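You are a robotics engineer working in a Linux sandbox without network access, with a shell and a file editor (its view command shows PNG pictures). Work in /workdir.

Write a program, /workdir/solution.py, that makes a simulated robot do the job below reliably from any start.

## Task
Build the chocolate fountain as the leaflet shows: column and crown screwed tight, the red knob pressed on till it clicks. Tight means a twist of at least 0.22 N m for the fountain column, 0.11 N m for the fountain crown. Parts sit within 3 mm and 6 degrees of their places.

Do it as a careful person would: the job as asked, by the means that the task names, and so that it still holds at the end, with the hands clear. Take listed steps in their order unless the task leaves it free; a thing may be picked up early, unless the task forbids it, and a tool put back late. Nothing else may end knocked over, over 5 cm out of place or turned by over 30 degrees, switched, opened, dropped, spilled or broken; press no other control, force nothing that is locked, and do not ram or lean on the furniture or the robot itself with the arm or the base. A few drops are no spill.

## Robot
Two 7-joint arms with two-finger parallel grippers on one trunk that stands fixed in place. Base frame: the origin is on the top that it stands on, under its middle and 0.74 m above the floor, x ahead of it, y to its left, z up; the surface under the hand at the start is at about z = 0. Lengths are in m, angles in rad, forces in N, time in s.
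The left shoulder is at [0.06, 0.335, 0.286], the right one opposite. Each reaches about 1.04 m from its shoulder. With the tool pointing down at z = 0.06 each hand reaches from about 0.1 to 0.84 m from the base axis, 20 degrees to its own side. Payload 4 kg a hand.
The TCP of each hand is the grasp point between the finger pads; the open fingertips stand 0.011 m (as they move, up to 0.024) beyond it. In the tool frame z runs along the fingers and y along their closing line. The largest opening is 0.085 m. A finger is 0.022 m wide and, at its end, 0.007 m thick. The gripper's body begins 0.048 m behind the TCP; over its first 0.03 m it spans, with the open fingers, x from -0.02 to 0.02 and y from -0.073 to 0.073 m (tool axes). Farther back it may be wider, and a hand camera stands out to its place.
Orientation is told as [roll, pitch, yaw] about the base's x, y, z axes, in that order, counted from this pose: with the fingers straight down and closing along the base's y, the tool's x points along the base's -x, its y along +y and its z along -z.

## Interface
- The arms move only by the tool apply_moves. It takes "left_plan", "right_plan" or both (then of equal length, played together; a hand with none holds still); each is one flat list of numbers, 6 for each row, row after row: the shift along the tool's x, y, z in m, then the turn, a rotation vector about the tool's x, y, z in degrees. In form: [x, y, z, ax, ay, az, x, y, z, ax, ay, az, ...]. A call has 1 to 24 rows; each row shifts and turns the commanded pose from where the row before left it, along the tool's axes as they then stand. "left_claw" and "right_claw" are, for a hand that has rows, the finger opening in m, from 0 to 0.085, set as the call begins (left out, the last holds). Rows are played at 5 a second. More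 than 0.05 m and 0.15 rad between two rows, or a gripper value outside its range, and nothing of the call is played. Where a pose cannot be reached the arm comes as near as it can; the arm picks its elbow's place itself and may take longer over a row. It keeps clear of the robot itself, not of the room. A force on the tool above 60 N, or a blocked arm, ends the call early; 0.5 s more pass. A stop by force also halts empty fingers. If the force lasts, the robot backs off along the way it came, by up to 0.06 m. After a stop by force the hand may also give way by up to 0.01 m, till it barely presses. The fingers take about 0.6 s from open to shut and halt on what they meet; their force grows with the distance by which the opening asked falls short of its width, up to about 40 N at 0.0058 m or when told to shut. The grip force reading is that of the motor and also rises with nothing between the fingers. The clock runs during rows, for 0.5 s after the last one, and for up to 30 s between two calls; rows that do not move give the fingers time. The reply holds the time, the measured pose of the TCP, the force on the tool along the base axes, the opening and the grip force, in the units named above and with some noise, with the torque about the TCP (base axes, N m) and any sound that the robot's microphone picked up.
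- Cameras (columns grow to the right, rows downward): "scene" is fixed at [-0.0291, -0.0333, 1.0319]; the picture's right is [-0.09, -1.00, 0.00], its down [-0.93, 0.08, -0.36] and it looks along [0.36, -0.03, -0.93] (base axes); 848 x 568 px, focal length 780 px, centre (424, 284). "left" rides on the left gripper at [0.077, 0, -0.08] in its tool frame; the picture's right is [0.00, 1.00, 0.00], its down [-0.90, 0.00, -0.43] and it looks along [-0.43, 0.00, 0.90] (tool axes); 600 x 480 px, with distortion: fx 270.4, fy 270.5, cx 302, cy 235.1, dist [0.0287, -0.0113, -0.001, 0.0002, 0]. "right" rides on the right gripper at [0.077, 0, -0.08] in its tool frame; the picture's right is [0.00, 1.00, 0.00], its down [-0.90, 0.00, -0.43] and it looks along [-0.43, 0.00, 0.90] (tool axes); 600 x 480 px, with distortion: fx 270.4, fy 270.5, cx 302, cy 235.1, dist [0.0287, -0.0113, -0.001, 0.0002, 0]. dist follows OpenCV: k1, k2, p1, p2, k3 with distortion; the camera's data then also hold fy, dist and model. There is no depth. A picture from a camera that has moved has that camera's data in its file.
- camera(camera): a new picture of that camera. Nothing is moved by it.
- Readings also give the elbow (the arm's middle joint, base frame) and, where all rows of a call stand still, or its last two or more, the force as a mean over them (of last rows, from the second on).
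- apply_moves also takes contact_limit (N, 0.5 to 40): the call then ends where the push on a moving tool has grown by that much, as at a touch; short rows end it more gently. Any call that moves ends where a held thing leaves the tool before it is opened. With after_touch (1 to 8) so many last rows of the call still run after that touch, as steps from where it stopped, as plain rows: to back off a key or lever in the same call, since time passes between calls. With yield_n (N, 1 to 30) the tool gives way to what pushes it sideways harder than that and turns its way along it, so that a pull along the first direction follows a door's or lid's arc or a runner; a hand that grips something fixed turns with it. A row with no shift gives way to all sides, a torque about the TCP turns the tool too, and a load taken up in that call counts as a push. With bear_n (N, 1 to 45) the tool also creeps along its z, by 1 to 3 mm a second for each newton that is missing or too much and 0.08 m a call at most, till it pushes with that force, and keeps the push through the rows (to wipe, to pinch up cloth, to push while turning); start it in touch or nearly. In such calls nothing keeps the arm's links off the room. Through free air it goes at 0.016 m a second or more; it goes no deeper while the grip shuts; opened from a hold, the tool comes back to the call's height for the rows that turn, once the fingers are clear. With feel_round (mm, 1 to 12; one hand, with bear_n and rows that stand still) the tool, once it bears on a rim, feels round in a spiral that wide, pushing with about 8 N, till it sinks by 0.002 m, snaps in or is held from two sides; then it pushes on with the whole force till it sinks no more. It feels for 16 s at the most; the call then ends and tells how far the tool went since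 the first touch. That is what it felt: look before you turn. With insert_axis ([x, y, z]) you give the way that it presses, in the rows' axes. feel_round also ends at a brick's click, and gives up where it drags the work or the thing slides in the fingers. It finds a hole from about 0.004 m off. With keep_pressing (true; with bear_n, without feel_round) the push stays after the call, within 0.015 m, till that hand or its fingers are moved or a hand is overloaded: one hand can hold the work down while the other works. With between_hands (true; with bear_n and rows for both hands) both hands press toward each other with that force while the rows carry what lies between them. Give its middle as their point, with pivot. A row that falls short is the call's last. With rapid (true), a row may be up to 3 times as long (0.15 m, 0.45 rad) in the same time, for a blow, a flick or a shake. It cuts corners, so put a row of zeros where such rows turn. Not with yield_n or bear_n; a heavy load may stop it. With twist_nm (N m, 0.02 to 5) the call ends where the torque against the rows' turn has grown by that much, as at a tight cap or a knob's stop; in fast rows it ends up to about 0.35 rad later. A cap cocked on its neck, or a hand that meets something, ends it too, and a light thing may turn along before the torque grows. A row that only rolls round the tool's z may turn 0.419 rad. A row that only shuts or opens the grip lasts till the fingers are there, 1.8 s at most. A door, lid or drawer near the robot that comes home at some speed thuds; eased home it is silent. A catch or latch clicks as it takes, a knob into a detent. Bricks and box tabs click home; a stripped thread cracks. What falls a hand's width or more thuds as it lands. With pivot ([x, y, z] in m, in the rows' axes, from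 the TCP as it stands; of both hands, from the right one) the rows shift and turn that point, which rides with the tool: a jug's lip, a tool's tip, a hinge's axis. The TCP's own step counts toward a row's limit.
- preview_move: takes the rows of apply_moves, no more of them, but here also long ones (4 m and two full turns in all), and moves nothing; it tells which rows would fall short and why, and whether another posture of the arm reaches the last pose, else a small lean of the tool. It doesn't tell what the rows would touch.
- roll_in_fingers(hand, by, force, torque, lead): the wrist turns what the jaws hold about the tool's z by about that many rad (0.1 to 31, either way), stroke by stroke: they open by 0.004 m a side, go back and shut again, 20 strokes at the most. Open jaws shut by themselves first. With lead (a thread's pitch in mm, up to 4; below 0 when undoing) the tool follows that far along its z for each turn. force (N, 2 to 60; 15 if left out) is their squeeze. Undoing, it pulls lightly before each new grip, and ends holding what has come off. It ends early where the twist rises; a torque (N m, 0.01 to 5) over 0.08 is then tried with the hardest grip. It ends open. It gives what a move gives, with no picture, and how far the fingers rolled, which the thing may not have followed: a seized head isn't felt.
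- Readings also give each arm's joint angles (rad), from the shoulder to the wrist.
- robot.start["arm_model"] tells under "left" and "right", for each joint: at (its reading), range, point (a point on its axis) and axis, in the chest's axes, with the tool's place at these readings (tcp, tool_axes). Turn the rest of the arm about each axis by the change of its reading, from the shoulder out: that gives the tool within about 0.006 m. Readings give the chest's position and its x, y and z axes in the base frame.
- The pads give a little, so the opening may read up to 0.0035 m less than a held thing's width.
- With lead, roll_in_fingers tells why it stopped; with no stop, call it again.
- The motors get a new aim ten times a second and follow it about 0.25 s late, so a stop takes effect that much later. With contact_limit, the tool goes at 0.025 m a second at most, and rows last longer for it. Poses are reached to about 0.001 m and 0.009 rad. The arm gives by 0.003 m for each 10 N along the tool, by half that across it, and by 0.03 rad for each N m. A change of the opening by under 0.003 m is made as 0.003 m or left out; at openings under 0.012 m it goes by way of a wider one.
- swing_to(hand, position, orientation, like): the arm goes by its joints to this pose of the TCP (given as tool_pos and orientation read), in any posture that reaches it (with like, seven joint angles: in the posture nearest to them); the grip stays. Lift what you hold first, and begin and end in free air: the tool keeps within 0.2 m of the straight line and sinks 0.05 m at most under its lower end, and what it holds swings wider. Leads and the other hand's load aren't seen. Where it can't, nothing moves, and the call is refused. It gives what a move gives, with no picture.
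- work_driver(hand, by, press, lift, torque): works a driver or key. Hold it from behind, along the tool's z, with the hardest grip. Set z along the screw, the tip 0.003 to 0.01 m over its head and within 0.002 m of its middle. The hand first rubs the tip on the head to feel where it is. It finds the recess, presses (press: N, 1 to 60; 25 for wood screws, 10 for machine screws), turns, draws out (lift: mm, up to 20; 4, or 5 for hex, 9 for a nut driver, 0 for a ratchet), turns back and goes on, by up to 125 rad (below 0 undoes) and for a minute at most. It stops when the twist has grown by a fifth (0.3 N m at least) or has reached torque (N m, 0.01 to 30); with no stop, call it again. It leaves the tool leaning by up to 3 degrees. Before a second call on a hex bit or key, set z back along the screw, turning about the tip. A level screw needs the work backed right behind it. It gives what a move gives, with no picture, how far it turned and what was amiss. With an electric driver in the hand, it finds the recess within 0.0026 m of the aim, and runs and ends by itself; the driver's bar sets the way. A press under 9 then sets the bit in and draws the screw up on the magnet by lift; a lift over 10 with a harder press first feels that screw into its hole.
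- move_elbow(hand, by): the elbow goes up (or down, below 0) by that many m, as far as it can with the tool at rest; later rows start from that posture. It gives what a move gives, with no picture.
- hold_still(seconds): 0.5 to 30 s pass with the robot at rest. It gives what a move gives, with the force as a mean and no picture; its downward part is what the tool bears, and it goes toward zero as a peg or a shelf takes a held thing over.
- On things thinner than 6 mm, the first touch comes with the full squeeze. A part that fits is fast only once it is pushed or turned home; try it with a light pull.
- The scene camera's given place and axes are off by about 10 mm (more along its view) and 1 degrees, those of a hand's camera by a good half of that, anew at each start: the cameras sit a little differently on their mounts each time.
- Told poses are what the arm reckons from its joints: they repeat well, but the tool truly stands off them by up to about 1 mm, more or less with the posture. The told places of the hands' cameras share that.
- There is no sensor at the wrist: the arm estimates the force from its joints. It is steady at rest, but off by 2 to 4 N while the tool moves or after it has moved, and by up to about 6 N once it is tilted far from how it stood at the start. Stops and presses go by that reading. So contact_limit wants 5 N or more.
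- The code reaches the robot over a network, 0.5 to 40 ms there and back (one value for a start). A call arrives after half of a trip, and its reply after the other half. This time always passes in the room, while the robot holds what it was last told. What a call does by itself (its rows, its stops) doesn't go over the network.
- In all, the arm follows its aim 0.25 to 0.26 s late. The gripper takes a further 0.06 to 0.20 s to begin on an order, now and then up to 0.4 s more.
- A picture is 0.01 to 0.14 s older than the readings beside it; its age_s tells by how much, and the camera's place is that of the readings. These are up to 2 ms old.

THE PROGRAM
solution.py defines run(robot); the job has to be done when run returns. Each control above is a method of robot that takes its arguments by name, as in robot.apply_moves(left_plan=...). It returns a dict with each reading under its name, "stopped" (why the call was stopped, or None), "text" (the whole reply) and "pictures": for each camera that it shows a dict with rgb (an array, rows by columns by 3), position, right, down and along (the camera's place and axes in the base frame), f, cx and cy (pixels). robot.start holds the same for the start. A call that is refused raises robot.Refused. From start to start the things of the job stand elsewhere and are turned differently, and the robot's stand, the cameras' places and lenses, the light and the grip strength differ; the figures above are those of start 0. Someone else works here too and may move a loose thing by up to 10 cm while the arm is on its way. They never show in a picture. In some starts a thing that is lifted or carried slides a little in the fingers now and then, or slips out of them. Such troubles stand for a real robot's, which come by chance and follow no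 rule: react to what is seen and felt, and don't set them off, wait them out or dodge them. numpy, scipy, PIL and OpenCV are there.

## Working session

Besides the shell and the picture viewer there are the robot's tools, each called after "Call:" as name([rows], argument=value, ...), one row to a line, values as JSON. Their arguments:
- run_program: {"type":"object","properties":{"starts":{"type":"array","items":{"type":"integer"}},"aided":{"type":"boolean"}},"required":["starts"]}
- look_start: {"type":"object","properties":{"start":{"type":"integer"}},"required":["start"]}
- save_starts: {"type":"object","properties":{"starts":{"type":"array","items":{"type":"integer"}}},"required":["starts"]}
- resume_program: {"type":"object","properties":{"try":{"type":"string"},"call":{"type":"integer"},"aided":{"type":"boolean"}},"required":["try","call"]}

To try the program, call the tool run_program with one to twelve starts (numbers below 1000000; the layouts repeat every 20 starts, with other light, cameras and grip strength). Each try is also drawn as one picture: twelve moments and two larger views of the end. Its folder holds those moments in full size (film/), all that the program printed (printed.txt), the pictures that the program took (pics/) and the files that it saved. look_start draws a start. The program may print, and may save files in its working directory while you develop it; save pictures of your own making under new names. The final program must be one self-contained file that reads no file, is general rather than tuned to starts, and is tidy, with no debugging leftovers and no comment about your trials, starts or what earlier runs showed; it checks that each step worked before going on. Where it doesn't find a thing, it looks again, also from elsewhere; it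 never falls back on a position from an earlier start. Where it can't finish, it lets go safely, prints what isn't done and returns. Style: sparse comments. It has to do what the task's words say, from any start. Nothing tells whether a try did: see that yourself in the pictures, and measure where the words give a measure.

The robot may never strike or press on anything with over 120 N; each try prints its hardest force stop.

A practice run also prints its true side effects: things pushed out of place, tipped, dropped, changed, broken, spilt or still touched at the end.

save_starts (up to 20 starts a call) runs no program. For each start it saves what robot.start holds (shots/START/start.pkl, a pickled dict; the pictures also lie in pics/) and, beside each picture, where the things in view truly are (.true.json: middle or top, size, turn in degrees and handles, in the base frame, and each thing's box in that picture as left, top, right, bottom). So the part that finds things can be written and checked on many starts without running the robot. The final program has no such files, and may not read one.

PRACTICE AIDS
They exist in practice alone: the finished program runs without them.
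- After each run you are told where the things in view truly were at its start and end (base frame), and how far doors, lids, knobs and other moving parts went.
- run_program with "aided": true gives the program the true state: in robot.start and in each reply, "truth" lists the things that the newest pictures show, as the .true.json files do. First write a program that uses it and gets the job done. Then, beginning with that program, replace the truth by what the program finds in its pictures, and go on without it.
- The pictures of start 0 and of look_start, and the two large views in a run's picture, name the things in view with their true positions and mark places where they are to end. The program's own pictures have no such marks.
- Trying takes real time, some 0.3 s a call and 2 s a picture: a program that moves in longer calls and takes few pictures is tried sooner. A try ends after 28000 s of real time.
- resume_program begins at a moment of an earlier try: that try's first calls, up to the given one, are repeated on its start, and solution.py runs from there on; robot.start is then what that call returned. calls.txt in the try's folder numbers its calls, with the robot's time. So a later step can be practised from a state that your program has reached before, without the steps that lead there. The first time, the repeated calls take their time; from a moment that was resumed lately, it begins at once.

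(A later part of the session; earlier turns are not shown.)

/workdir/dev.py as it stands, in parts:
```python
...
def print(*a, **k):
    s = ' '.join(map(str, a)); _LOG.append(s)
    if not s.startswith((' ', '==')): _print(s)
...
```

View /workdir/runs/064_start230/film.png

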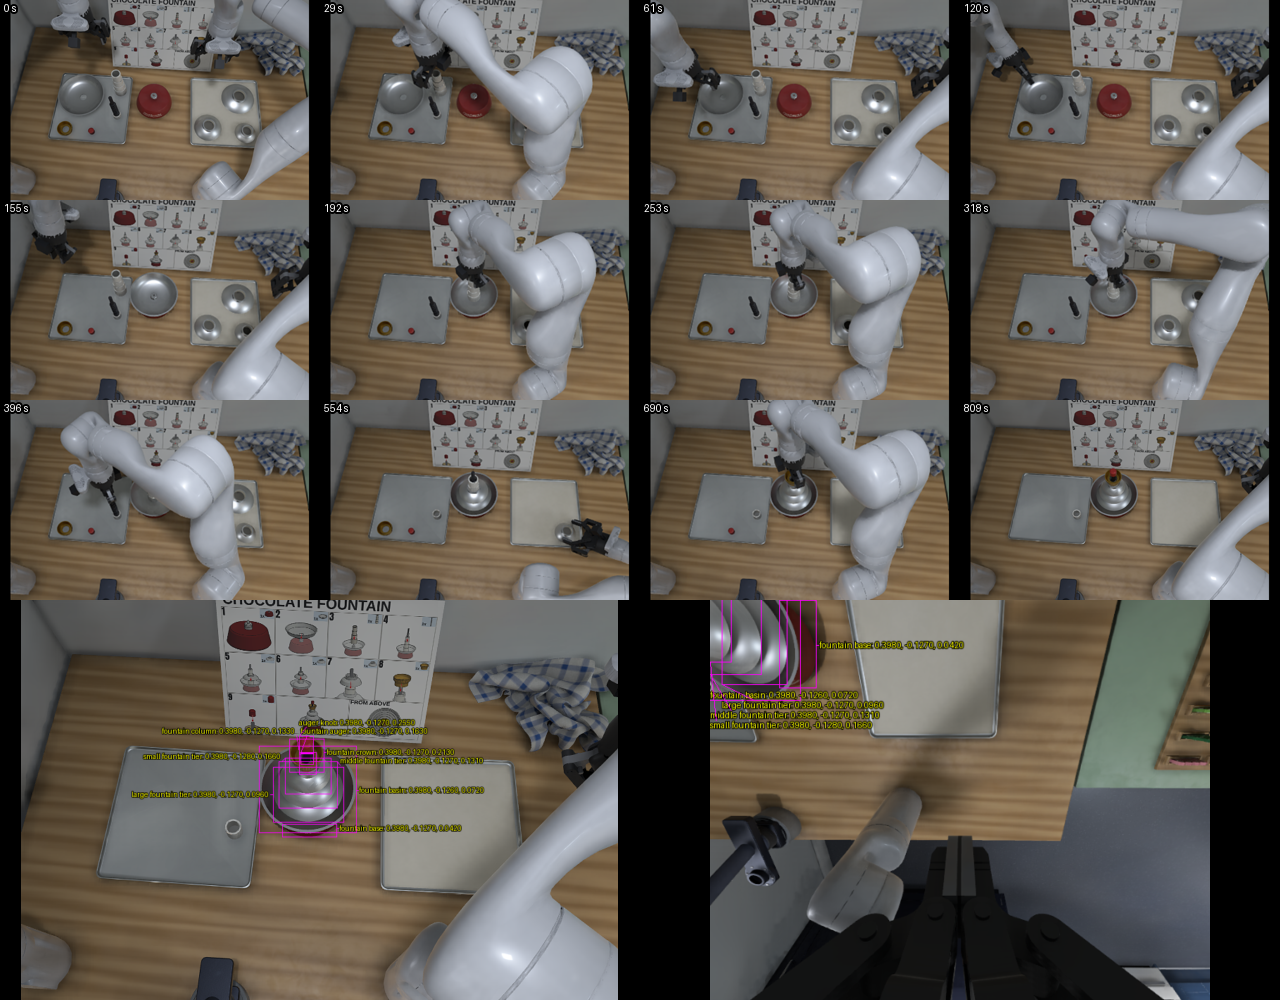

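View /workdir/runs/064_start233/film.png

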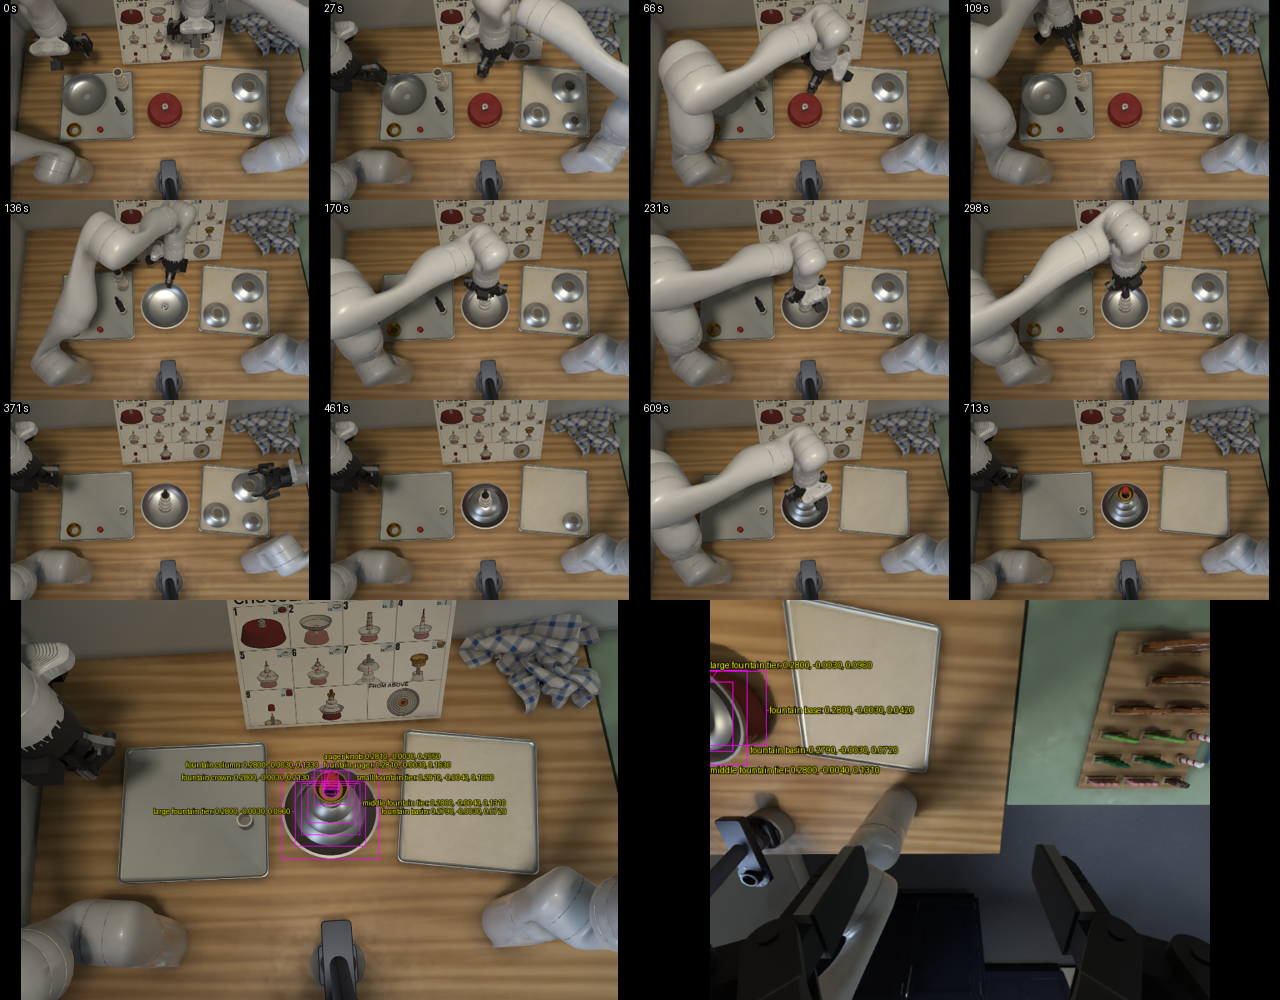

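```bash
cd /workdir && cat meas.py; cat build.sh; ls src; sed -n 1,5p runs/064_start237/calls.txt | cut -c1-300; grep -n -i "twist\|roll_in" runs/064_start237/calls.txt | cut -c1-260 | head -60
```

```text
import numpy as np
def run(robot):
    h='left'
    def yaws():
        t={x['name']:x for x in robot.camera(camera='left')['truth']}
        return '[%s]'%' '.join('%.0f'%(t[n]['yaw'])+(' z%.0f %.0f'%(t[n]['centre'][2]*1000,t[n]['foot_top_z'][0]*1000) if 'column' in n else '') for n in ('fountain base','fountain column','fountain crown') if n in t and t[n]['centre'][2]>0.03)
    def T(r): 
        s=[l for l in r['text'].split('\n') if 'heard' in l or 'stopped' in l or 'rolled' in l]
        if s: print(s)
        return r[h+'_ft_torque'][2],r[h+'_orientation'][2]
    def rest(claw): return T(robot.apply_moves(left_plan=[0]*30,left_claw=claw))
    def wring(width,angle,rows=2):
        t0,a0=rest(0.0)
        t1,a1=T(robot.apply_moves(left_plan=[0,0,0,0,0,angle/rows]*rows+[0]*18)); y=yaws()
        t2,a2=rest(width+0.008)
        print('turn %.1f: went %.1f grew %.2f | drop %.2f spring %.2f'%(angle,np.degrees(a0-a1),t1-t0,t1-t2,(a1-a2)/0.03),y,yaws())
    def roll(torque,force=25):
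        r=robot.roll_in_fingers(hand=h,by=3.0,force=force,torque=torque,lead=3); T(r); print('roll',torque,yaws(),'%.1f'%np.degrees(r[h+'_orientation'][2]))
    print(yaws())
    PLAN
#!/bin/bash
# build.sh [dev] : joins src/ into solution.py
cd /workdir
python3 - "$@" <<'P'
import glob,sys
t='\n\n\n'.join(open(f).read().strip('\n') for f in sorted(glob.glob('src/*.py')))+'\n'
open('clean.py','w').write(t)
for extra in sys.argv[1:]: t+='\n\n'+open(extra+'.py').read()
open('solution.py','w').write(t)
P
a_head.py
b_shape.py
c_vision.py
d_arm.py
e_cell.py
f_sight.py
g_job.py
1 4.6 s swing_to
2 9.2 s swing_to
3 12.2 s swing_to
4 15.2 s swing_to
5 16.3 s hold_still
104:104 203.7 s roll_in_fingers
108:108 219.8 s roll_in_fingers
111:111 235.1 s roll_in_fingers
114:114 254.0 s roll_in_fingers
296:296 557.1 s roll_in_fingers
300:300 573.3 s roll_in_fingers
303:303 588.5 s roll_in_fingers
306:306 606.6 s roll_in_fingers
```

```bash
cd /workdir && grep -n "def \|^class " solution.py; grep -n "def proves_tight" -A48 solution.py
```

```text
17:def unit(v):
21:def orient(yaw=0.0, pitch=0.0, roll=0.0):
25:def spin(degrees):
29:def tilted(axis):
36:def flat(v):
40:def circle(r, z, n):
45:def finger_reach(opening):
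50:class Shape:
57:    def __init__(self, sections, rings, flanks=(), colour='pale'):
72:    def stack(cls, levels):
81:    def hides(self, pose, points, eye):
95:    def outline(self, pose, eye, spacing):
112:def tier(skirt, outer, inner):
166:def grasp(name, lean):
184:class View:
187:    def __init__(self, picture, tool, opening, mount):
207:    def find_edges(self):
221:    def find_colours(self):
230:    def trust(self, slope):
233:    def placed(self, mount):
236:    def remount(self, mount):
250:    def project(self, points, mount=None):
255:    def read(self, plane, pixels, how=cv2.INTER_LINEAR):
259:    def shows(self, points):
262:    def lines(self, shape, pose, others=(), step=2.5):
276:    def match(self, points, normals, level):
281:    def tint(self, shape, points):
285:    def edges(self, points, normals, reach):
301:def carried(pose, points):
305:def fit(views, shape, pose, spread, others=(), pivot=0.0):
314:    def moved(x):
318:    def placed(x, points):
321:    def outlines(at, step):
325:    def agreement(xs, level):
334:    def polish(x):
362:def scan(views, shape, middle, half, z, taken=()):
386:def detect(views, shape, middle, half, z, taken=(), spread=LEVEL):
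400:def solve_mount(sightings, mount):
408:    def misfit(x):
426:class Trouble(Exception):
430:def ball_joint(M, sign):
436:class Chain:
439:    def __init__(self, start, side):
451:    def forward(self, q):
459:    def postures(self, points, R, swivel=0.0):
470:    def ease(self, q):
475:    def body(self, q, opening, load=()):
490:class Arm:
493:    def __init__(self, robot, side, readings, sounds):
500:    def read(self, what):
504:    def pose(self):
508:    def joints(self):
512:    def opening(self):
516:    def held_pose(self):
521:    def load(self):
527:    def hold(self, name, pose):
531:    def call(self, control, **arguments):
543:    def play(self, rows, claw=None, **options):
548:    def line(self, p, R=None, step=0.035, **options):
556:    def go(self, p, R=None, **options):
561:    def settle(self, target, R, point=np.zeros(3), slack=0.0008):
573:    def grip(self, opening):
576:    def swing(self, goal):
586:    def look(self):
597:class Cell:
600:    def __init__(self, robot):
613:    def shape(self, name):
618:    def level(self, name):
621:    def standing(self, *spare):
627:    def others(self, name):
636:    def ceiling(self):
639:    def partner(self, arm):
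642:    def obstacles(self, arm, spare=(), parked=True):
648:    def room(self, balls, radii, obstacles):
661:    def plan(self, arm, ways, opening, *spare):
678:    def route(self, arm, goal):
700:    def headroom(self, arm, R):
704:    def rise(self, arm):
709:    def swing(self, arm, goal):
717:    def park(self, arm):
722:    def travel(self, arm, plan):
729:    def overlook(self, arm, spot, yaw, height=0.0):
743:def aimed(spot, R, ray, z):
753:def floor(name):
757:class Sight:
760:    def __init__(self, cell):
763:    def survey(self):
789:    def circle_base(self, arm):
810:    def in_view(self, view):
814:    def locate(self, view, name):
828:    def check_on(self, view):
840:    def search(self, name, near):
857:    def in_hand(self, arm, view):
867:    def seat(self, view, name):
881:    def on_fountain(self, view, name, height):
892:class Job:
893:    def __init__(self, robot):
906:    def build(self):
922:    def withdraw(self):
938:    def back_off(self):
946:    def pick_ways(self, arm, name, lean):
957:    def place_ways(self, name, foot, axis, hand):
970:    def choose_grasp(self, name):
988:    def pick(self, name):
1022:    def put_on(self, name):
1058:    def sits(self, view, name):
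1068:    def line_up(self, foot, slack=0.0008):
1073:    def lower(self, seat, height, step=0.004):
1086:    def insert(self, name, seat):
1107:    def let_go(self, name):
1114:    def come_over(self, name, grip_height, wound=False):
1144:    def top_of(self, view, name):
1150:    def screw(self, name):
1179:    def proves_tight(self, name):
1187:    def twist_borne(self, name):
1200:    def press(self, name):
1218:def run(robot):
1179:    def proves_tight(self, name):
1180-        """Turns a part on till it bears the proof twist, unless it turns freely."""
1181-        for _ in range(4):
1182-            twist = self.twist_borne(name)
1183-            if not SEATING_TWIST / 2 < twist < PROOF_TWIST:
1184-                break
1185-        return twist >= PROOF_TWIST
1186-
1187-    def twist_borne(self, name):
1188-        """Turns a part on by small steps. The reading drifts with motion, so the twist is its fall on release."""
1189-        arm = self.arm
1190-        arm.grip(0.0)
1191-        slack = loaded = arm.read('ft_torque')[2]
1192-        for _ in range(10):
1193-            arm.play([[0, 0, 0, 0, 0, 0.6]] + [[0] * 6] * 3)
1194-            loaded = arm.read('ft_torque')[2]
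1195-            if loaded - slack > PROOF_TWIST + 0.04:
1196-                break
1197-        arm.grip(PARTS[name].width + 0.008)
1198-        return loaded - arm.read('ft_torque')[2]
1199-
1200-    def press(self, name):
1201-        view, R = self.come_over(name, self.cell.shape('base').height + 0.02)
1202-        arm, top = self.arm, self.top_of(view, name)
1203-        arm.grip(0.0)
1204-        touch = top + UP * finger_reach(0.0)
1205-        arm.settle(touch + UP * 0.006, R)
1206-        if not arm.line(touch - UP * 0.009, step=0.002, contact_limit=6):
1207-            raise Trouble(f'the fingers did not meet the {name}')
1208-        for force in (20, 32, 45):
1209-            arm.play(np.zeros((8, 6)), bear_n=force)
1210-            clicked = any('snap' in sound or 'click' in sound for sound in self.cell.sounds)
1211-            if clicked:
1212-                break
1213-        arm.line(arm.pose[0] + UP * 0.04)
1214-        if not clicked:
1215-            raise Trouble(f'the {name} did not click')
1216-
1217-
1218-def run(robot):
1219-    job = Job(robot)
1220-    try:
1221-        job.build()
1222-        print('The fountain is built.')
1223-    except Trouble as trouble:
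1224-        print(f'Stopped: {trouble}. Not done: {", ".join(step[0] for step in job.steps)}.')
1225-    try:
1226-        job.withdraw()
1227-    except Trouble as trouble:
```

```bash
cd /workdir && sed -n 1107,1178p solution.py; sed -n 95,150p runs/064_start237/calls.txt; echo; sed -n 95,190p runs/064_start230/calls.txt | awk '{printf "%s ", $0; if (NR%4==0) print ""}'; sed -n 1,16p solution.py
```

```text
    def let_go(self, name):
        arm, part = self.arm, PARTS[name]
        p, R = arm.pose
        arm.held = None
        arm.grip(part.opening)
        arm.go(p - grasp(name, part.leans[0])[2] * R[:, 2], R, step=0.015)

    def come_over(self, name, grip_height, wound=False):
        """Brings a hand straight above the fountain, and gives its view from there."""
        cell, opening = self.cell, PARTS[name].opening
        base = flat(cell.places['base'][0])
        top = cell.built.get(name, PARTS[name].rest) + SHAPES[name].height
        hover = base + UP * max(cell.ceiling + 0.025, top + 0.045)
        options = []
        for arm in cell.arms:
            ways = [Way(orient(yaw), [hover, base + UP * grip_height], 0) for yaw in range(0, 360, 15)]
            if wound:
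                ways = [way for way in ways
                        if -2.6 < arm.chain.postures(hover[None], way.R)[0, 6] * arm.chain.signs[6] < -2.1]
            plan = cell.plan(arm, ways, opening, 'base')
            if plan:
                options.append((plan.cost + (arm is not self.arm), arm, plan))
        if not options:
            raise Trouble(f'no hand reaches the {name}')
        _, arm, plan = min(options, key=lambda option: option[0])
        self.arm = arm
        cell.travel(arm, plan)
        if abs(arm.opening - opening) > 0.005:
            arm.grip(opening)
        view = arm.look()
        if not self.sight.locate(view, 'base'):
            self.sight.search('base', base)
            raise Trouble('the fountain was not where it had been seen')
        if np.linalg.norm(flat(cell.places['base'][0]) - base) > 0.015:
            raise Trouble('the fountain has been moved')
        return view, plan.R

    def top_of(self, view, name):
        pose = self.sight.on_fountain(view, name, self.cell.built[name])
        if pose is None:
            raise Trouble(f'the {name} was not seen on the fountain')
        return carried(pose, UP * SHAPES[name].height)

    def screw(self, name):
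        cell, part = self.cell, PARTS[name]
        grip = grasp(name, 0)[0][2]
        view, R = self.come_over(name, cell.built[name] + grip, wound=True)
        arm, axis = self.arm, flat(self.top_of(view, name))
        hover = axis + UP * arm.pose[0][2]
        arm.settle(hover, R, slack=0.002)
        arm.go(axis + UP * (cell.built[name] + grip), R, step=0.01, contact_limit=8)
        wound, reply = arm.joints[6], {'stopped': None}
        for stroke in range(4):
            if stroke:
                back = np.degrees(abs(arm.joints[6] - wound))
                arm.play(np.tile([0, 0, 0, 0, 0, -back / 16], (16, 1)), part.opening)
            arm.settle(axis + UP * (cell.built[name] + grip), R)
            reply = arm.call('roll_in_fingers', hand=arm.side, by=4.0, force=25, torque=SEATING_TWIST,
                             lead=THREAD_PITCH * 1000)
            sunk = reply.get('fingers rolled', 0) * THREAD_PITCH / (2 * np.pi)
            cell.built[name] = max(cell.built[name] - sunk, part.rest - THREAD_LENGTH)
            if reply['stopped']:
                break
        tight = reply['stopped'] and self.proves_tight(name)
        arm.grip(part.opening)
        arm.go(hover)
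        height = self.top_of(arm.look(), name)[2] - SHAPES[name].height
        if not tight or height > part.rest - THREAD_LENGTH + 0.0025:
            cell.built[name] = np.clip(height, part.rest - THREAD_LENGTH, part.rest)
            raise Trouble(f'the {name} is not tight yet')
        cell.built[name] = part.rest - THREAD_LENGTH

95 177.7 s camera
96 179.7 s apply_moves
97 180.8 s apply_moves
98 181.8 s hold_still
99 181.8 s camera
100 189.5 s swing_to
101 190.6 s hold_still
102 190.6 s camera
103 193.5 s apply_moves
104 203.7 s roll_in_fingers
105 207.5 s apply_moves
106 208.8 s apply_moves
107 209.5 s apply_moves
108 219.8 s roll_in_fingers
109 223.5 s apply_moves
110 224.9 s apply_moves
111 235.1 s roll_in_fingers
112 238.9 s apply_moves
113 240.2 s apply_moves
114 254.0 s roll_in_fingers
115 255.7 s apply_moves
116 257.1 s apply_moves
117 258.4 s apply_moves
118 259.7 s apply_moves
119 261.1 s apply_moves
120 262.6 s apply_moves
121 264.1 s apply_moves
122 265.1 s apply_moves
123 266.1 s hold_still
124 266.1 s camera
125 269.2 s swing_to
126 270.3 s hold_still
127 270.3 s camera
128 271.8 s apply_moves
129 272.8 s hold_still
130 272.9 s camera
131 275.5 s apply_moves
132 276.5 s hold_still
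133 276.6 s camera
134 278.4 s apply_moves
135 279.7 s apply_moves
136 282.2 s apply_moves
137 285.5 s swing_to
138 286.6 s hold_still
139 286.6 s camera
140 288.3 s apply_moves
141 289.0 s apply_moves
142 294.2 s apply_moves
143 297.7 s apply_moves
144 299.6 s apply_moves
145 300.8 s apply_moves
146 302.6 s apply_moves
147 303.9 s apply_moves
148 304.9 s hold_still
149 305.0 s camera
150 311.4 s swing_to

95 190.4 s apply_moves 96 191.6 s apply_moves 97 192.6 s hold_still 98 192.6 s camera 
99 194.7 s apply_moves 100 195.8 s apply_moves 101 196.8 s hold_still 102 196.9 s camera 
103 203.0 s swing_to 104 209.0 s swing_to 105 210.0 s hold_still 106 210.0 s camera 
107 212.8 s apply_moves 108 223.2 s roll_in_fingers 109 227.0 s apply_moves 110 227.9 s apply_moves 
111 238.2 s roll_in_fingers 112 242.1 s apply_moves 113 242.8 s apply_moves 114 253.0 s roll_in_fingers 
115 257.0 s apply_moves 116 257.8 s apply_moves 117 271.4 s roll_in_fingers 118 273.1 s apply_moves 
119 274.4 s apply_moves 120 275.7 s apply_moves 121 277.1 s apply_moves 122 278.4 s apply_moves 
123 279.7 s apply_moves 124 281.0 s apply_moves 125 282.3 s apply_moves 126 283.6 s apply_moves 
127 284.9 s apply_moves 128 286.2 s apply_moves 129 287.9 s apply_moves 130 289.4 s apply_moves 
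131 290.7 s apply_moves 132 292.1 s apply_moves 133 293.4 s apply_moves 134 294.7 s apply_moves 
135 296.0 s apply_moves 136 297.5 s apply_moves 137 299.0 s apply_moves 138 300.3 s apply_moves 
139 301.6 s apply_moves 140 302.9 s apply_moves 141 304.2 s apply_moves 142 305.6 s apply_moves 
143 306.9 s apply_moves 144 308.2 s apply_moves 145 309.5 s apply_moves 146 310.8 s apply_moves 
147 312.1 s apply_moves 148 314.0 s apply_moves 149 315.7 s apply_moves 150 317.1 s apply_moves 
151 318.4 s apply_moves 152 319.7 s apply_moves 153 321.0 s apply_moves 154 322.3 s apply_moves 
155 323.6 s apply_moves 156 324.9 s apply_moves 157 326.2 s apply_moves 158 327.5 s apply_moves 
159 328.9 s apply_moves 160 331.0 s apply_moves 161 332.7 s apply_moves 162 333.6 s apply_moves 
163 334.6 s hold_still 164 334.6 s camera 165 337.6 s swing_to 166 339.8 s swing_to 
167 340.8 s hold_still 168 340.8 s camera 169 343.8 s apply_moves 170 356.5 s roll_in_fingers 
171 358.2 s apply_moves 172 359.5 s apply_moves 173 360.8 s apply_moves 174 362.1 s apply_moves 
175 363.5 s apply_moves 176 364.8 s apply_moves 177 366.1 s apply_moves 178 367.4 s apply_moves 
179 368.7 s apply_moves 180 370.0 s apply_moves 181 371.3 s apply_moves 182 372.8 s apply_moves 
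183 374.5 s apply_moves 184 375.8 s apply_moves 185 377.1 s apply_moves 186 378.7 s apply_moves 
187 380.2 s apply_moves 188 381.5 s apply_moves 189 382.8 s apply_moves 190 384.3 s apply_moves 
"""Builds the chocolate fountain: finds the parts with the hand cameras, stacks, screws and presses them."""
from collections import namedtuple

import cv2
import numpy as np
from scipy.optimize import least_squares
from scipy.spatial.distance import cdist
from scipy.spatial.transform import Rotation as Rot

UP = np.array([0.0, 0.0, 1.0])
DOWN = np.diag([-1.0, 1.0, -1.0])
CAMERA_AT = np.array([0.077, 0.0, -0.08])
TRAY = 0.004
FINEST_TURN = 0.009
```

```bash
cd /workdir && cp solution.py final_064.py && cat > solution.py <<'E'
import numpy as np
def run(robot):
    s=robot.start
    h=min(('left','right'),key=lambda k:s[k+'_tool_pos'][2])
    print(h,s[h+'_tool_pos'],s[h+'_grip_width'])
    def yaws():
        t={x['name']:x for x in robot.camera(camera=h)['truth']}
        return ' '.join('%s %.1f'%(n[9:],t[n]['yaw']) for n in ('fountain base','fountain column') if n in t)
    def play(rows,claw=None):
        a={h+'_plan':rows}
        if claw is not None: a[h+'_claw']=claw
        r=robot.apply_moves(**a)
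        return r[h+'_ft_torque'][2],r[h+'_grip_width']
    print('before',yaws())
    t0,w=play([0]*30,0.0)
    for k in range(8):
        t,_=play([0,0,0,0,0,0.5]+[0]*18)
        print('step',k,'twist %.3f'%(t-t0),yaws())
        if t-t0>0.3: break
    t2,_=play([0]*30,w+0.01)
    print('fall on release %.3f'%(t-t2),yaws())
E
```

```text
(no output)
```

Call:
resume_program(try="064_start237", call=121, aided=true)

```text
start 237: the program ran to its end; ended at 271 s after 8 calls; force stops 0; side effects: none; picture: runs/065_start237/film.png
truly, at the start (base frame, m): fountain base middle [0.347, -0.073, 0.042], turned -94.0 degrees; fountain basin middle [0.415, 0.26, 0.021], turned -90.0 degrees; fountain auger middle [0.345, 0.11, 0.097], turned -90.0 degrees; large fountain tier middle [0.382, -0.376, 0.02], turned -85.0 degrees; middle fountain tier middle [0.242, -0.262, 0.02], turned -85.0 degrees; small fountain tier middle [0.239, -0.408, 0.02], turned -85.0 degrees; fountain column middle [0.455, 0.11, 0.079], turned -90.0 degrees; fountain crown middle [0.272, 0.3, 0.019], turned -90.0 degrees; auger knob middle [0.272, 0.2, 0.016], turned -90.0 degrees; basin tray middle [0.375, 0.215, 0.017], turned -90.0 degrees; leaflet middle [0.643, 0.005, 0.133], turned -90.0 degrees; tier tray middle [0.318, -0.326, 0.006], turned -85.0 degrees
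truly, at the end (base frame, m): fountain base middle [0.347, -0.072, 0.042], turned -94.0 degrees; fountain basin middle [0.348, -0.072, 0.072], turned 75.0 degrees; fountain auger middle [0.345, 0.11, 0.097], turned -90.0 degrees; large fountain tier middle [0.382, -0.376, 0.02], turned -85.0 degrees; middle fountain tier middle [0.242, -0.262, 0.02], turned -85.0 degrees; small fountain tier middle [0.239, -0.408, 0.02], turned -85.0 degrees; fountain column middle [0.347, -0.072, 0.133], turned -150.0 degrees; fountain crown middle [0.272, 0.3, 0.019], turned -90.0 degrees; auger knob middle [0.272, 0.2, 0.016], turned -90.0 degrees; leaflet middle [0.643, 0.005, 0.133], turned -90.0 degrees; tier tray middle [0.318, -0.326, 0.006], turned -85.0 degrees; basin tray middle [0.375, 0.215, 0.017], turned -90.0 degrees
left [0.3477, -0.0719, 0.203] 0.0598
before base -94.0 column -150.0
step 0 twist 0.270 base -94.0 column -150.0
step 1 twist 0.510 base -94.0 column -150.0
fall on release 0.400 base -94.0 column -150.0
```

Call:
resume_program(try="064_start230", call=191, aided=true)

```text
start 230: the program ran to its end; ended at 400 s after 20 calls; force stops 0; side effects: none; picture: runs/066_start230/film.png
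truly, at the start (base frame, m): fountain base middle [0.396, -0.126, 0.042], turned -92.0 degrees; fountain basin middle [0.402, 0.165, 0.021], turned -91.0 degrees; fountain auger middle [0.33, 0.016, 0.097], turned -91.0 degrees; large fountain tier middle [0.433, -0.468, 0.02], turned -89.0 degrees; middle fountain tier middle [0.302, -0.344, 0.02], turned -89.0 degrees; small fountain tier middle [0.288, -0.489, 0.02], turned -89.0 degrees; fountain column middle [0.44, 0.015, 0.079], turned -91.0 degrees; fountain crown middle [0.259, 0.207, 0.019], turned -91.0 degrees; auger knob middle [0.258, 0.107, 0.016], turned -91.0 degrees; tier tray middle [0.373, -0.413, 0.006], turned -89.0 degrees; leaflet middle [0.649, -0.149, 0.133], turned -90.0 degrees; basin tray middle [0.361, 0.121, 0.017], turned -91.0 degrees
truly, at the end (base frame, m): fountain base middle [0.398, -0.126, 0.042], turned -92.0 degrees; fountain basin middle [0.398, -0.126, 0.072], turned 56.0 degrees; fountain auger middle [0.33, 0.016, 0.097], turned -91.0 degrees; large fountain tier middle [0.433, -0.468, 0.02], turned -89.0 degrees; middle fountain tier middle [0.302, -0.344, 0.02], turned -89.0 degrees; small fountain tier middle [0.288, -0.489, 0.02], turned -89.0 degrees; fountain column middle [0.398, -0.126, 0.133], turned 163.0 degrees; fountain crown middle [0.259, 0.207, 0.019], turned -91.0 degrees; auger knob middle [0.258, 0.107, 0.016], turned -91.0 degrees; leaflet middle [0.649, -0.149, 0.133], turned -90.0 degrees; basin tray middle [0.361, 0.121, 0.017], turned -91.0 degrees; tier tray middle [0.373, -0.413, 0.006], turned -89.0 degrees
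right [0.3958, -0.1249, 0.2041] 0.0605
before base -91.0 column 163.0
step 0 twist 0.280 base -91.0 column 163.0
step 1 twist 0.060 base -91.0 column 163.0
step 2 twist 0.140 base -91.0 column 163.0
step 3 twist 0.090 base -92.0 column 163.0
step 4 twist 0.020 base -92.0 column 163.0
step 5 twist 0.210 base -92.0 column 163.0
step 6 twist 0.180 base -92.0 column 163.0
step 7 twist -0.010 base -92.0 column 163.0
fall on release 0.250 base -92.0 column 163.0
```

```bash
cd /workdir && cp solution.py probe_twist.py && cp final_064.py solution.py && md5sum solution.py; sed -n 186,200p runs/064_start230/calls.txt
```

```text
fbef43e81934892ee9fe5240f768fc28  solution.py
186 378.7 s apply_moves
187 380.2 s apply_moves
188 381.5 s apply_moves
189 382.8 s apply_moves
190 384.3 s apply_moves
191 386.0 s apply_moves
192 386.9 s apply_moves
193 387.9 s hold_still
194 387.9 s camera
195 392.4 s swing_to
196 393.4 s hold_still
197 393.4 s camera
198 395.0 s apply_moves
199 396.0 s hold_still
200 396.0 s camera
```

```bash
cd /workdir && cat > solution.py <<'E'
import numpy as np
def run(robot):
    s=robot.start
    h=min(('left','right'),key=lambda k:s[k+'_tool_pos'][2])
    print(h,s[h+'_tool_pos'],s[h+'_grip_width'])
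    def yaws():
        t={x['name']:x for x in robot.camera(camera=h)['truth']}
        return ' '.join('%s %.1f'%(n[9:],t[n]['yaw']) for n in ('fountain base','fountain column') if n in t)
    def play(rows,claw=None):
        a={h+'_plan':rows}
        if claw is not None: a[h+'_claw']=claw
        r=robot.apply_moves(**a)
        return r[h+'_ft_torque'][2],r[h+'_grip_width'],np.degrees(r[h+'_orientation'][2])
    print('before',yaws())
    for turn in (1.0,2.0,3.0,4.0):
        t0,w,a0=play([0]*30,0.0)
        t,_,a1=play([0,0,0,0,0,turn/2]*2+[0]*18)
        y=yaws()
        t2,_,a2=play([0]*30,w+0.01)
        print('turn %.0f: went %.2f grew %.2f fall %.2f spring %.2f'%(turn,a0-a1,t-t0,t-t2,np.radians(a1-a2)/0.03),y,'|',yaws())
E
```

```text
(no output)
```

Call:
resume_program(try="064_start230", call=191, aided=true)

```text
start 230: the program ran to its end; ended at 407 s after 21 calls; force stops 0; side effects: none; picture: runs/067_start230/film.png
truly, at the start (base frame, m): fountain base middle [0.396, -0.126, 0.042], turned -92.0 degrees; fountain basin middle [0.402, 0.165, 0.021], turned -91.0 degrees; fountain auger middle [0.33, 0.016, 0.097], turned -91.0 degrees; large fountain tier middle [0.433, -0.468, 0.02], turned -89.0 degrees; middle fountain tier middle [0.302, -0.344, 0.02], turned -89.0 degrees; small fountain tier middle [0.288, -0.489, 0.02], turned -89.0 degrees; fountain column middle [0.44, 0.015, 0.079], turned -91.0 degrees; fountain crown middle [0.259, 0.207, 0.019], turned -91.0 degrees; auger knob middle [0.258, 0.107, 0.016], turned -91.0 degrees; tier tray middle [0.373, -0.413, 0.006], turned -89.0 degrees; leaflet middle [0.649, -0.149, 0.133], turned -90.0 degrees; basin tray middle [0.361, 0.121, 0.017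], turned -91.0 degrees
truly, at the end (base frame, m): fountain base middle [0.398, -0.126, 0.042], turned -91.0 degrees; fountain basin middle [0.398, -0.126, 0.072], turned 56.0 degrees; fountain auger middle [0.33, 0.016, 0.097], turned -91.0 degrees; large fountain tier middle [0.433, -0.468, 0.02], turned -89.0 degrees; middle fountain tier middle [0.302, -0.344, 0.02], turned -89.0 degrees; small fountain tier middle [0.288, -0.489, 0.02], turned -89.0 degrees; fountain column middle [0.398, -0.126, 0.133], turned 163.0 degrees; fountain crown middle [0.259, 0.207, 0.019], turned -91.0 degrees; auger knob middle [0.258, 0.107, 0.016], turned -91.0 degrees; leaflet middle [0.649, -0.149, 0.133], turned -90.0 degrees; basin tray middle [0.361, 0.121, 0.017], turned -91.0 degrees; tier tray middle [0.373, -0.413, 0.006], turned -89.0 degrees
right [0.3958, -0.1249, 0.2041] 0.0605
before base -91.0 column 163.0
turn 1: went 0.46 grew 0.22 fall 0.38 spring 0.30 base -91.0 column 163.0 | base -91.0 column 163.0
turn 2: went 1.60 grew 0.45 fall 0.24 spring 0.33 base -91.0 column 163.0 | base -91.0 column 163.0
turn 3: went 2.35 grew 0.08 fall 0.17 spring 0.33 base -91.0 column 163.0 | base -91.0 column 163.0
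turn 4: went 3.72 grew 0.07 fall 0.12 spring 0.27 base -91.0 column 163.0 | base -91.0 column 163.0
```

```bash
cd /workdir && cp solution.py probe_twist.py && cp final_064.py solution.py && md5sum solution.py
```

```text
fbef43e81934892ee9fe5240f768fc28  solution.py
```

```bash
cd /workdir && sed -n 14,20p solution.py; sed -n 108,183p solution.py; sed -n 892,945p solution.py; sed -n 526,596p solution.py
```

```text
FINEST_TURN = 0.009


def unit(v):
    return v / (np.linalg.norm(v, axis=-1, keepdims=True) + 1e-12)


                tangents.append(np.tile(unit(high - low), (n, 1)))
        return np.vstack(points), np.vstack(tangents)


def tier(skirt, outer, inner):
    waist = (skirt + outer) / 2 + 2
    return Shape([[(skirt, 0), (waist, 12), (outer, 20), (outer, 32), (inner, 32), (inner, 20), (waist - 3, 10),
                   (skirt - 3, 0)]],
                 [(outer, 32), (inner, 32), (skirt, 0), (outer, 20), (inner, 20)], [((outer, 20), (outer, 32))])


SHAPES = {
    'base': Shape([[(0, 0), (60, 0), (60, 7), (72, 7), (62.5, 51), (58.5, 55), (12.5, 55), (12.5, 70), (10, 73),
                    (3, 73), (3, 83), (0, 83)]],
                  [(72.3, 6.5), (58.3, 54.5), (12.6, 70)], [((71.5, 9), (63, 50))], 'red'),
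    'basin': Shape([[(13, 0), (62, 0), (82, 12), (92, 34), (86.8, 34), (77, 14), (60, 3), (13, 3)]],
                   [(92.1, 34), (86.8, 34), (13.2, 3)]),
    'column': Shape([[(13, 0), (24.5, 0), (24.5, 39), (22, 40), (22, 74.5), (19.5, 75.5), (19.5, 110), (17, 111),
                      (17, 149), (13, 149)]],
                    [(17, 149), (13.1, 149), (19.5, 110), (22, 74.5), (24.5, 39), (24.5, 0)],
                    [((24.5, 0), (24.5, 39)), ((22, 41), (22, 74)), ((19.5, 76), (19.5, 110)),
                     ((17, 112), (17, 146))]),
    'auger': Shape([[(0, 0), (11.3, 0), (11.3, 10), (10, 10), (10, 130), (5.9, 130), (5.9, 179), (0, 180)]],
                   [(5.7, 179), (5.75, 178.9), (11.3, 0)], [((5.9, 135), (5.9, 179)), ((10.6, 0), (10.6, 130))],
                   'dark'),
    'large tier': tier(66.8, 26.5, 22.4),
    'middle tier': tier(53.8, 24.1, 19.8),
    'small tier': tier(40.8, 21.6, 17.4),
    'crown': Shape([[(18, 0), (22, 0), (22, 12), (27.8, 20), (27.8, 29), (25.6, 29), (25.6, 21), (19, 13),
                     (12.8, 13), (12.8, 10), (18, 10)]],
                   [(27.8, 29), (25.6, 29), (22, 0), (12.8, 13), (27.8, 20)],
                   [((27.8, 20), (27.8, 29)), ((22, 0), (22, 12))], 'gold'),
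    'knob': Shape([[(0, 0), (10.8, 0), (10.8, 19.4), (7.2, 23), (0, 23)]],
                  [(10.8, 19.4), (7.2, 23), (10.6, 0)], [((10.8, 0), (10.8, 19))], 'red'),
}
HOLDER = Shape([[(0, 0), (14.3, 0), (14.3, 27), (0, 27)]], [])
POST = Shape([[(0, 0), (70, 0), (70, 300), (0, 300)]], [])

# Width and opening of the grip, height of the fingertips on the part, leans of the hand, the height at which the part
# comes to rest on the fountain, the heights on the way down at which it is lined up by sight, and its sideways play.
Part = namedtuple('Part', 'width opening tips leans rest sights play')
LEANS = (0, -20, -35, 20)
PARTS = {
    'basin': Part(0.005, 0.026, 0.016, (21.3, -21.3), 0.055, (0.092,), 0.003),
    'column': Part(0.034, 0.06, 0.122, LEANS, 0.064, (0.092,), 0.003),
    'auger': Part(0.012, 0.04, 0.147, LEANS[:3], 0.073, (), 0.0025),
    'large tier': Part(0.053, 0.085, 0.0205, (65,), 0.080, (0.192, 0.118), 0.0015),
    'middle tier': Part(0.048, 0.08, 0.0205, (65,), 0.115, (0.192, 0.153), 0.0015),
    'small tier': Part(0.043, 0.075, 0.0205, (65,), 0.150, (0.192,), 0.0015),
    'crown': Part(0.0556, 0.085, 0.014, LEANS, 0.204, (0.215,), 0.0015),
    'knob': Part(0.0216, 0.05, 0.008, LEANS, 0.2445, (0.260,), 0.0015),
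}
SCREWED = ('column', 'crown')
# The twist that ends the spinning down, and the twist that a part then has to bear. The column bears the crown's too.
SEATING_TWIST, PROOF_TWIST = 0.18, 0.32
THREAD_PITCH, THREAD_LENGTH = 0.003, 0.006


def grasp(name, lean):
    """The tool's pose in the part's own axes, and how far it backs off to clear the part's top."""
    part, angle = PARTS[name], np.radians(lean)
    if name == 'basin':
        R = orient(roll=lean)
        tip = np.array([0.0, -0.0893 * np.sign(lean), SHAPES[name].height]) + 0.018 * R[:, 2]
    else:
        R = orient(pitch=lean)
        tip = UP * (part.tips + 0.011 * (np.cos(angle) + abs(np.sin(angle)))) + 0.011 * R[:, 2]
    return tip - finger_reach(part.width) * R[:, 2], R, (SHAPES[name].height + 0.016 - part.tips) / np.cos(angle)


# What an outline weighs against a guess (per square pixel), and by how much blur may make a thing seem wider.
EVIDENCE, SWELLING = 250, 0.0003
# The doubt sideways, in height and in tilt about a thing that stands level, and about one that has fallen.
LEVEL, FALLEN = (0.0025, 0.0005, 0.002), (0.004, 0.005, 0.06)


class Job:
    def __init__(self, robot):
        self.cell = Cell(robot)
        self.sight = Sight(self.cell)
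        self.arm = self.cell.arms[0]
        self.taken_from = None
        self.brought = None
        self.steps = [('find the parts', self.sight.survey)]
        for name in PARTS:
            self.steps.append((f'put on the {name}', self.put_on, name))
            if name in SCREWED:
                self.steps.append((f'screw the {name} tight', self.screw, name))
        self.steps.append(('press the knob home', self.press, 'knob'))

    def build(self):
        while self.steps:
            task, step, *arguments = self.steps[0]
            for attempt in range(ATTEMPTS):
                self.cell.variety = 0.4 * max(0, attempt - 1)
                try:
                    if attempt:
                        self.back_off()
                    step(*arguments)
                    break
                except Trouble as trouble:
                    print(f'While trying to {task}: {trouble}.')
            else:
                raise Trouble(f'could not {task}')
            self.steps.pop(0)

    def withdraw(self):
        """Puts back what is still held, and takes the hands clear."""
        cell, arm = self.cell, self.arm
        self.back_off()
        if arm.held:
            name, foot = arm.held[0], self.taken_from
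            hands = [spin(azimuth) @ arm.pose[1] for azimuth in range(0, 360, 15)]
            ways = [Way(R, [flat(foot) + UP * z - R @ arm.held[1] for z in (cell.ceiling, foot[2])], 0) for R in hands]
            cell.travel(arm, cell.plan(arm, ways, PARTS[name].opening))
            self.sight.in_hand(arm, arm.look())
            self.line_up(flat(foot) + UP * cell.ceiling)
            self.lower(flat(foot), foot[2] - 0.008)
            self.let_go(name)
        for arm in cell.arms:
            cell.park(arm)

    def back_off(self):
        arm = self.arm
        p, R = arm.pose
        if not arm.held and p[2] < self.cell.ceiling:
            arm.grip(0.085 if arm.opening > 0.03 else 0.03)
            arm.line(p - 0.04 * R[:, 2])
        self.cell.rise(arm)


    def hold(self, name, pose):
        p, R = self.pose
        self.held = name, (pose[0] - p) @ R, pose[1] @ R

    def call(self, control, **arguments):
        try:
            reply = getattr(self.robot, control)(**arguments)
        except self.robot.Refused as refusal:
            raise Trouble(f'a move was refused: {refusal}') from None
        self.readings.update(reply)
        self.sounds.extend(line for line in reply['text'].split('\n') if 'heard' in line)
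        if self.held and ('left the tool' in (reply['stopped'] or '') or self.opening < PARTS[self.held[0]].width / 2):
            name, self.held = self.held[0], None
            raise Trouble(f'the {name} slipped from the fingers')
        return reply

    def play(self, rows, claw=None, **options):
        if claw is not None:
            options[f'{self.side}_claw'] = claw
        return self.call('apply_moves', **{f'{self.side}_plan': np.ravel(rows).tolist()}, **options)

    def line(self, p, R=None, step=0.035, **options):
        here, axes = self.pose
        turn = np.zeros(3) if R is None else Rot.from_matrix(axes.T @ R).as_rotvec()
        turn *= np.linalg.norm(turn) > FINEST_TURN
        n = int(np.clip(np.ceil(max(np.linalg.norm(p - here) / step, np.linalg.norm(turn) / 0.12)), 1, 24))
        shifts = Rot.from_rotvec(-np.arange(n)[:, None] / n * turn).apply((p - here) @ axes / n)
        return self.play(np.c_[shifts, np.tile(np.degrees(turn) / n, (n, 1))], **options)['stopped']

    def go(self, p, R=None, **options):
        stopped = self.line(p, R, **options)
        if stopped or np.linalg.norm(self.pose[0] - p) > 0.02:
            raise Trouble(f'the {self.side} hand did not get through: {stopped or "out of reach"}')

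    def settle(self, target, R, point=np.zeros(3), slack=0.0008):
        """Brings a point that rides with the tool to the target."""
        for _ in range(4):
            here, axes = self.pose
            shift = target - here - axes @ point
            if Rot.from_matrix(axes.T @ R).magnitude() > FINEST_TURN:
                self.go(target - R @ point, R)
            elif np.linalg.norm(shift * [1, 1, 0.5]) > slack:
                self.go(here + shift)
            else:
                break

    def grip(self, opening):
        self.play(np.zeros((4, 6)), opening)

    def swing(self, goal):
        start = self.joints
        pieces = int(np.ceil((np.abs(goal - start) / [1, 1, 1, 1, 1, 1, 2.6]).max() + 1e-6))
        stages = np.linspace(start, goal, pieces + 1)[1:]
        for q, p, R in zip(stages, *self.chain.forward(stages)[1:]):
            reply = self.call('swing_to', hand=self.side, position=p.tolist(), like=q.tolist(),
                              orientation=Rot.from_matrix(R @ DOWN).as_euler('xyz').tolist())
            if reply['stopped']:
                raise Trouble(f'the {self.side} arm did not get through: {reply["stopped"]}')

    def look(self):
        self.call('hold_still', seconds=0.5)
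        picture = self.robot.camera(camera=self.side)['pictures'][self.side]
        return View(picture, self.pose, self.opening, self.mount)


# A way is a run of straight moves at one orientation. It begins above everything that stands on the table.
Way = namedtuple('Way', 'R points bias')
Plan = namedtuple('Plan', 'cost R points posture')
```

```bash
cd /workdir && cat dev.py | head -60; cat mkupto.sh; cat mkkick.sh; cat kick.py | head -80; grep -l "not tight" runs/*/printed.txt
```

```text
import pickle, sys, time, traceback
_LOG = []
_print = print
def print(*a, **k):
    s = ' '.join(map(str, a)); _LOG.append(s)
    if not s.startswith((' ', '==')): _print(s)
np.set_printoptions(precision=4, suppress=True, linewidth=220)
_LONG = {'base':'fountain base','basin':'fountain basin','column':'fountain column','auger':'fountain auger','large tier':'large fountain tier','middle tier':'middle fountain tier','small tier':'small fountain tier','crown':'fountain crown','knob':'auger knob'}
_D = dict(n=0, looks=[], fits=[], truth={}, depth=0, t0=time.process_time(), job=None)
def _who(k=2, n=3):
    f = sys._getframe(k); out = []
    while f and len(out) < n:
        if f.f_code.co_name not in ('call', 'play', 'line', '<lambda>', '<listcomp>', '<genexpr>', '<dictcomp>', '_wrapped', '_fit', '_detect', 'build', '_look'): out.append(f.f_code.co_name)
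        f = f.f_back
    return '<'.join(out)
class _Robot:
    def __init__(s, r): s.r, s.start, s.Refused = r, r.start, r.Refused
    def __getattr__(s, name):
        def _wrapped(**k):
            try: r = getattr(s.r, name)(**k)
            except s.r.Refused as e:
                print('REFUSED', name, e, k if name != 'apply_moves' else ''); raise
            _D['n'] += 1
            if name == 'camera':
                _D['truth'] = {t['name']: t for t in r.get('truth', [])}; _D['pic'] = r['pictures'][k['camera']]
            elif name != 'hold_still':
                h = k.get('hand') or ('left' if 'left_plan' in k else 'right')
                extra = [l[:110] for l in r['text'].split('\n') if not l.startswith(('time:', 'left_', 'right_', 'chest', 'left joints', 'right joints'))]
                dq = ' dq %.2f' % np.abs(np.array(r[h + '_joint angles']) - k['like']).max() if 'like' in k else ''
                print('  #%d %.0fs %s %s p%s o%s F%s T%s w%.4f g%s q%s%s %s' % (_D['n'], r['time'], h[0], _who(), np.array(r[h + '_tool_pos']), np.degrees(r[h + '_orientation']).round(1), r[h + '_wrist_force'], r[h + '_ft_torque'], r[h + '_grip_width'], r[h + '_grasp_force'], np.round(r[h + '_joint angles'], 1), dq, ('>> ' + str(extra)) if extra else ''))
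            return r
        return _wrapped
_look0, _fit0, _detect0, _mount0, _run0 = Arm.look, fit, detect, solve_mount, run
def _look(self):
    v = _look0(self); v.index = len(_D['looks']); v.truth = _D['truth']
    P = dict(_D['pic']); P['rgb'] = cv2.imencode('.png', np.asarray(P['rgb']))[1]
    _D['looks'].append(dict(side=self.side, picture=P, tool=v.tool, opening=v.opening, mount=self.mount.copy(), truth=_D['truth'], call=_D['n'], who=_who()))
    return v
Arm.look = _look
def _name(shape): return next((n for n, s in SHAPES.items() if s is shape), 'stack%d' % len(getattr(shape, 'sections')))
def _report(kind, views, shape, start, pose, score, others, extra):
    n = _name(shape); err = ''
    t = views[-1].truth.get(_LONG.get(n, 'fountain base'))
    if t and pose is not None:
        h = SHAPES.get(n, SHAPES['base']).height
        err = ' err %s tilt %s' % (((pose[0] + pose[1] * h / 2 - t['centre']) * 1000).round(1), t['tilt'])
    print('     %s v%s %s %s: %.2f %s%s' % (kind, [v.index for v in views] if len(views) < 3 else 'all', _who(3, 2), n, score, '' if pose is None else '%s ax%s' % (pose[0], pose[1][:2].round(3)), err))
    _D['fits'].append(dict(kind=kind, views=[v.index for v in views], mount=[getattr(v, 'used', None) for v in views], name=n, start=start, pose=pose, score=score, others=[(_name(s), p) for s, p in others], extra=extra, who=_who(3, 2), built=dict(_D['job'].cell.built)))
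def _fit(views, shape, pose, spread, others=(), pivot=0.0):
    r = _fit0(views, shape, pose, spread, others, pivot)
    if not _D['depth'] and 'survey' not in _who(2, 1): _report('fit', views, shape, pose, *r, others, (spread, pivot))
    return r
def _detect(views, shape, middle, half, z, taken=(), doubt=LEVEL):
    _D['depth'] += 1
    r = _detect0(views, shape, middle, half, z, taken, doubt)
    _D['depth'] -= 1
    if views: _report('det', views, shape, middle, *r, taken, (half, z, doubt))
    return r
def solve_mount(sightings, mount):
    r = _mount0(sightings, mount); print('     mount', len(sightings), (r[0][:3] * 1000).round(1), np.degrees(r[0][3:]).round(2), 'misfit %.2f' % r[1]); return r
#!/bin/bash
cd /workdir; ./build.sh dev; cat >> solution.py <<P

_build0 = Job.build
def _build(self):
    del self.steps[$1:]
    _build0(self)
Job.build = _build
P
python3 -c "import solution"
#!/bin/bash
cd /workdir; ./build.sh; cat kick.py >> solution.py; echo "SIDE=${2:-0}; VARIANTS = $1" >> solution.py
python3 - <<'P'
import pickle,glob
s=pickle.load(open(sorted(glob.glob('/workdir/shots/*/start.pkl'))[0],'rb'))
open('/workdir/solution.py','a').write("\nARM = %r\n"%s['arm_model'])
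P
python3 -c "import solution"
def run(robot):
    np.set_printoptions(precision=4, suppress=True, linewidth=200)
    if 'arm_model' not in robot.start: robot.start['arm_model'] = ARM
    job = Job(robot)
    arm = job.arm = min(job.cell.arms, key=lambda a: a.pose[0][2])
    def yaws():
        tr = {x['name']: x for x in robot.camera(camera=arm.side)['truth']}
        return [tr['fountain ' + n]['yaw'] for n in ('base', 'column', 'crown') if 'fountain ' + n in tr]
    print(arm.pose[0], arm.opening, yaws())
    for k in range(2):
        arm.grip(0.0); slack = arm.read('ft_torque')[2]
        for i in range(8):
            arm.play([[0, 0, 0, 0, 0, 0.6]] + [[0] * 6] * 3)
            t = arm.read('ft_torque')[2]; print('%.2f' % (t - slack), yaws(), end='; ')
            if t - slack > 0.6: break
        arm.grip(0.064); print('fall %.2f' % (t - arm.read('ft_torque')[2]), yaws())
runs/032_start47/printed.txt
runs/033_start101/printed.txt
runs/037_start112/printed.txt
runs/039_start6/printed.txt
runs/040_start117/printed.txt
runs/047_start200/printed.txt
runs/054_start212/printed.txt
runs/054_start217/printed.txt
runs/063_start220/printed.txt
runs/063_start222/printed.txt
runs/064_start230/printed.txt
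```

```bash
cd /workdir && grep -n "ATTEMPTS" final_064.py | head -2; cat > solution.py <<'E'
import numpy as np
def run(robot):
    s=robot.start
    h=min(('left','right'),key=lambda k:s[k+'_tool_pos'][2])
    print(h,s[h+'_tool_pos'],s[h+'_grip_width'], [l for l in s['text'].split('\n') if not l.startswith(('left_','right_','chest'))])
    def yaws():
        t={x['name']:x for x in robot.camera(camera=h)['truth']}
        return '/'.join('%.0f'%(t[n]['yaw']) for n in ('fountain base','fountain column') if n in t)
    def play(rows,claw=None):
        a={h+'_plan':rows}
        if claw is not None: a[h+'_claw']=claw
        r=robot.apply_moves(**a)
        return r[h+'_ft_torque'][2],r[h+'_grip_width'],np.degrees(r[h+'_orientation'][2]),r[h+'_grasp_force'],r[h+'_wrist_force']
    print('before',yaws())
    for k in range(4):
        t0,w,a0,g,F=play([0]*24,0.0); out=[]
        for i in range(10):
            t,_,a1,_,F1=play([0,0,0,0,0,0.6]+[0]*18); out.append('%.2f'%(t-t0))
            if t-t0>0.36: break
        y=yaws()
        t2,_,a2,_,F2=play([0]*24,0.042)
        print('w %.4f g %.0f'%(w,g),' '.join(out),'went %.1f fall %.2f spring %.2f'%(a0-a1,t-t2,np.radians(a1-a2)/0.03),y,'|',yaws(),F,F1,F2)
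E
```

```text
889:ATTEMPTS = 7
909:            for attempt in range(ATTEMPTS):
```

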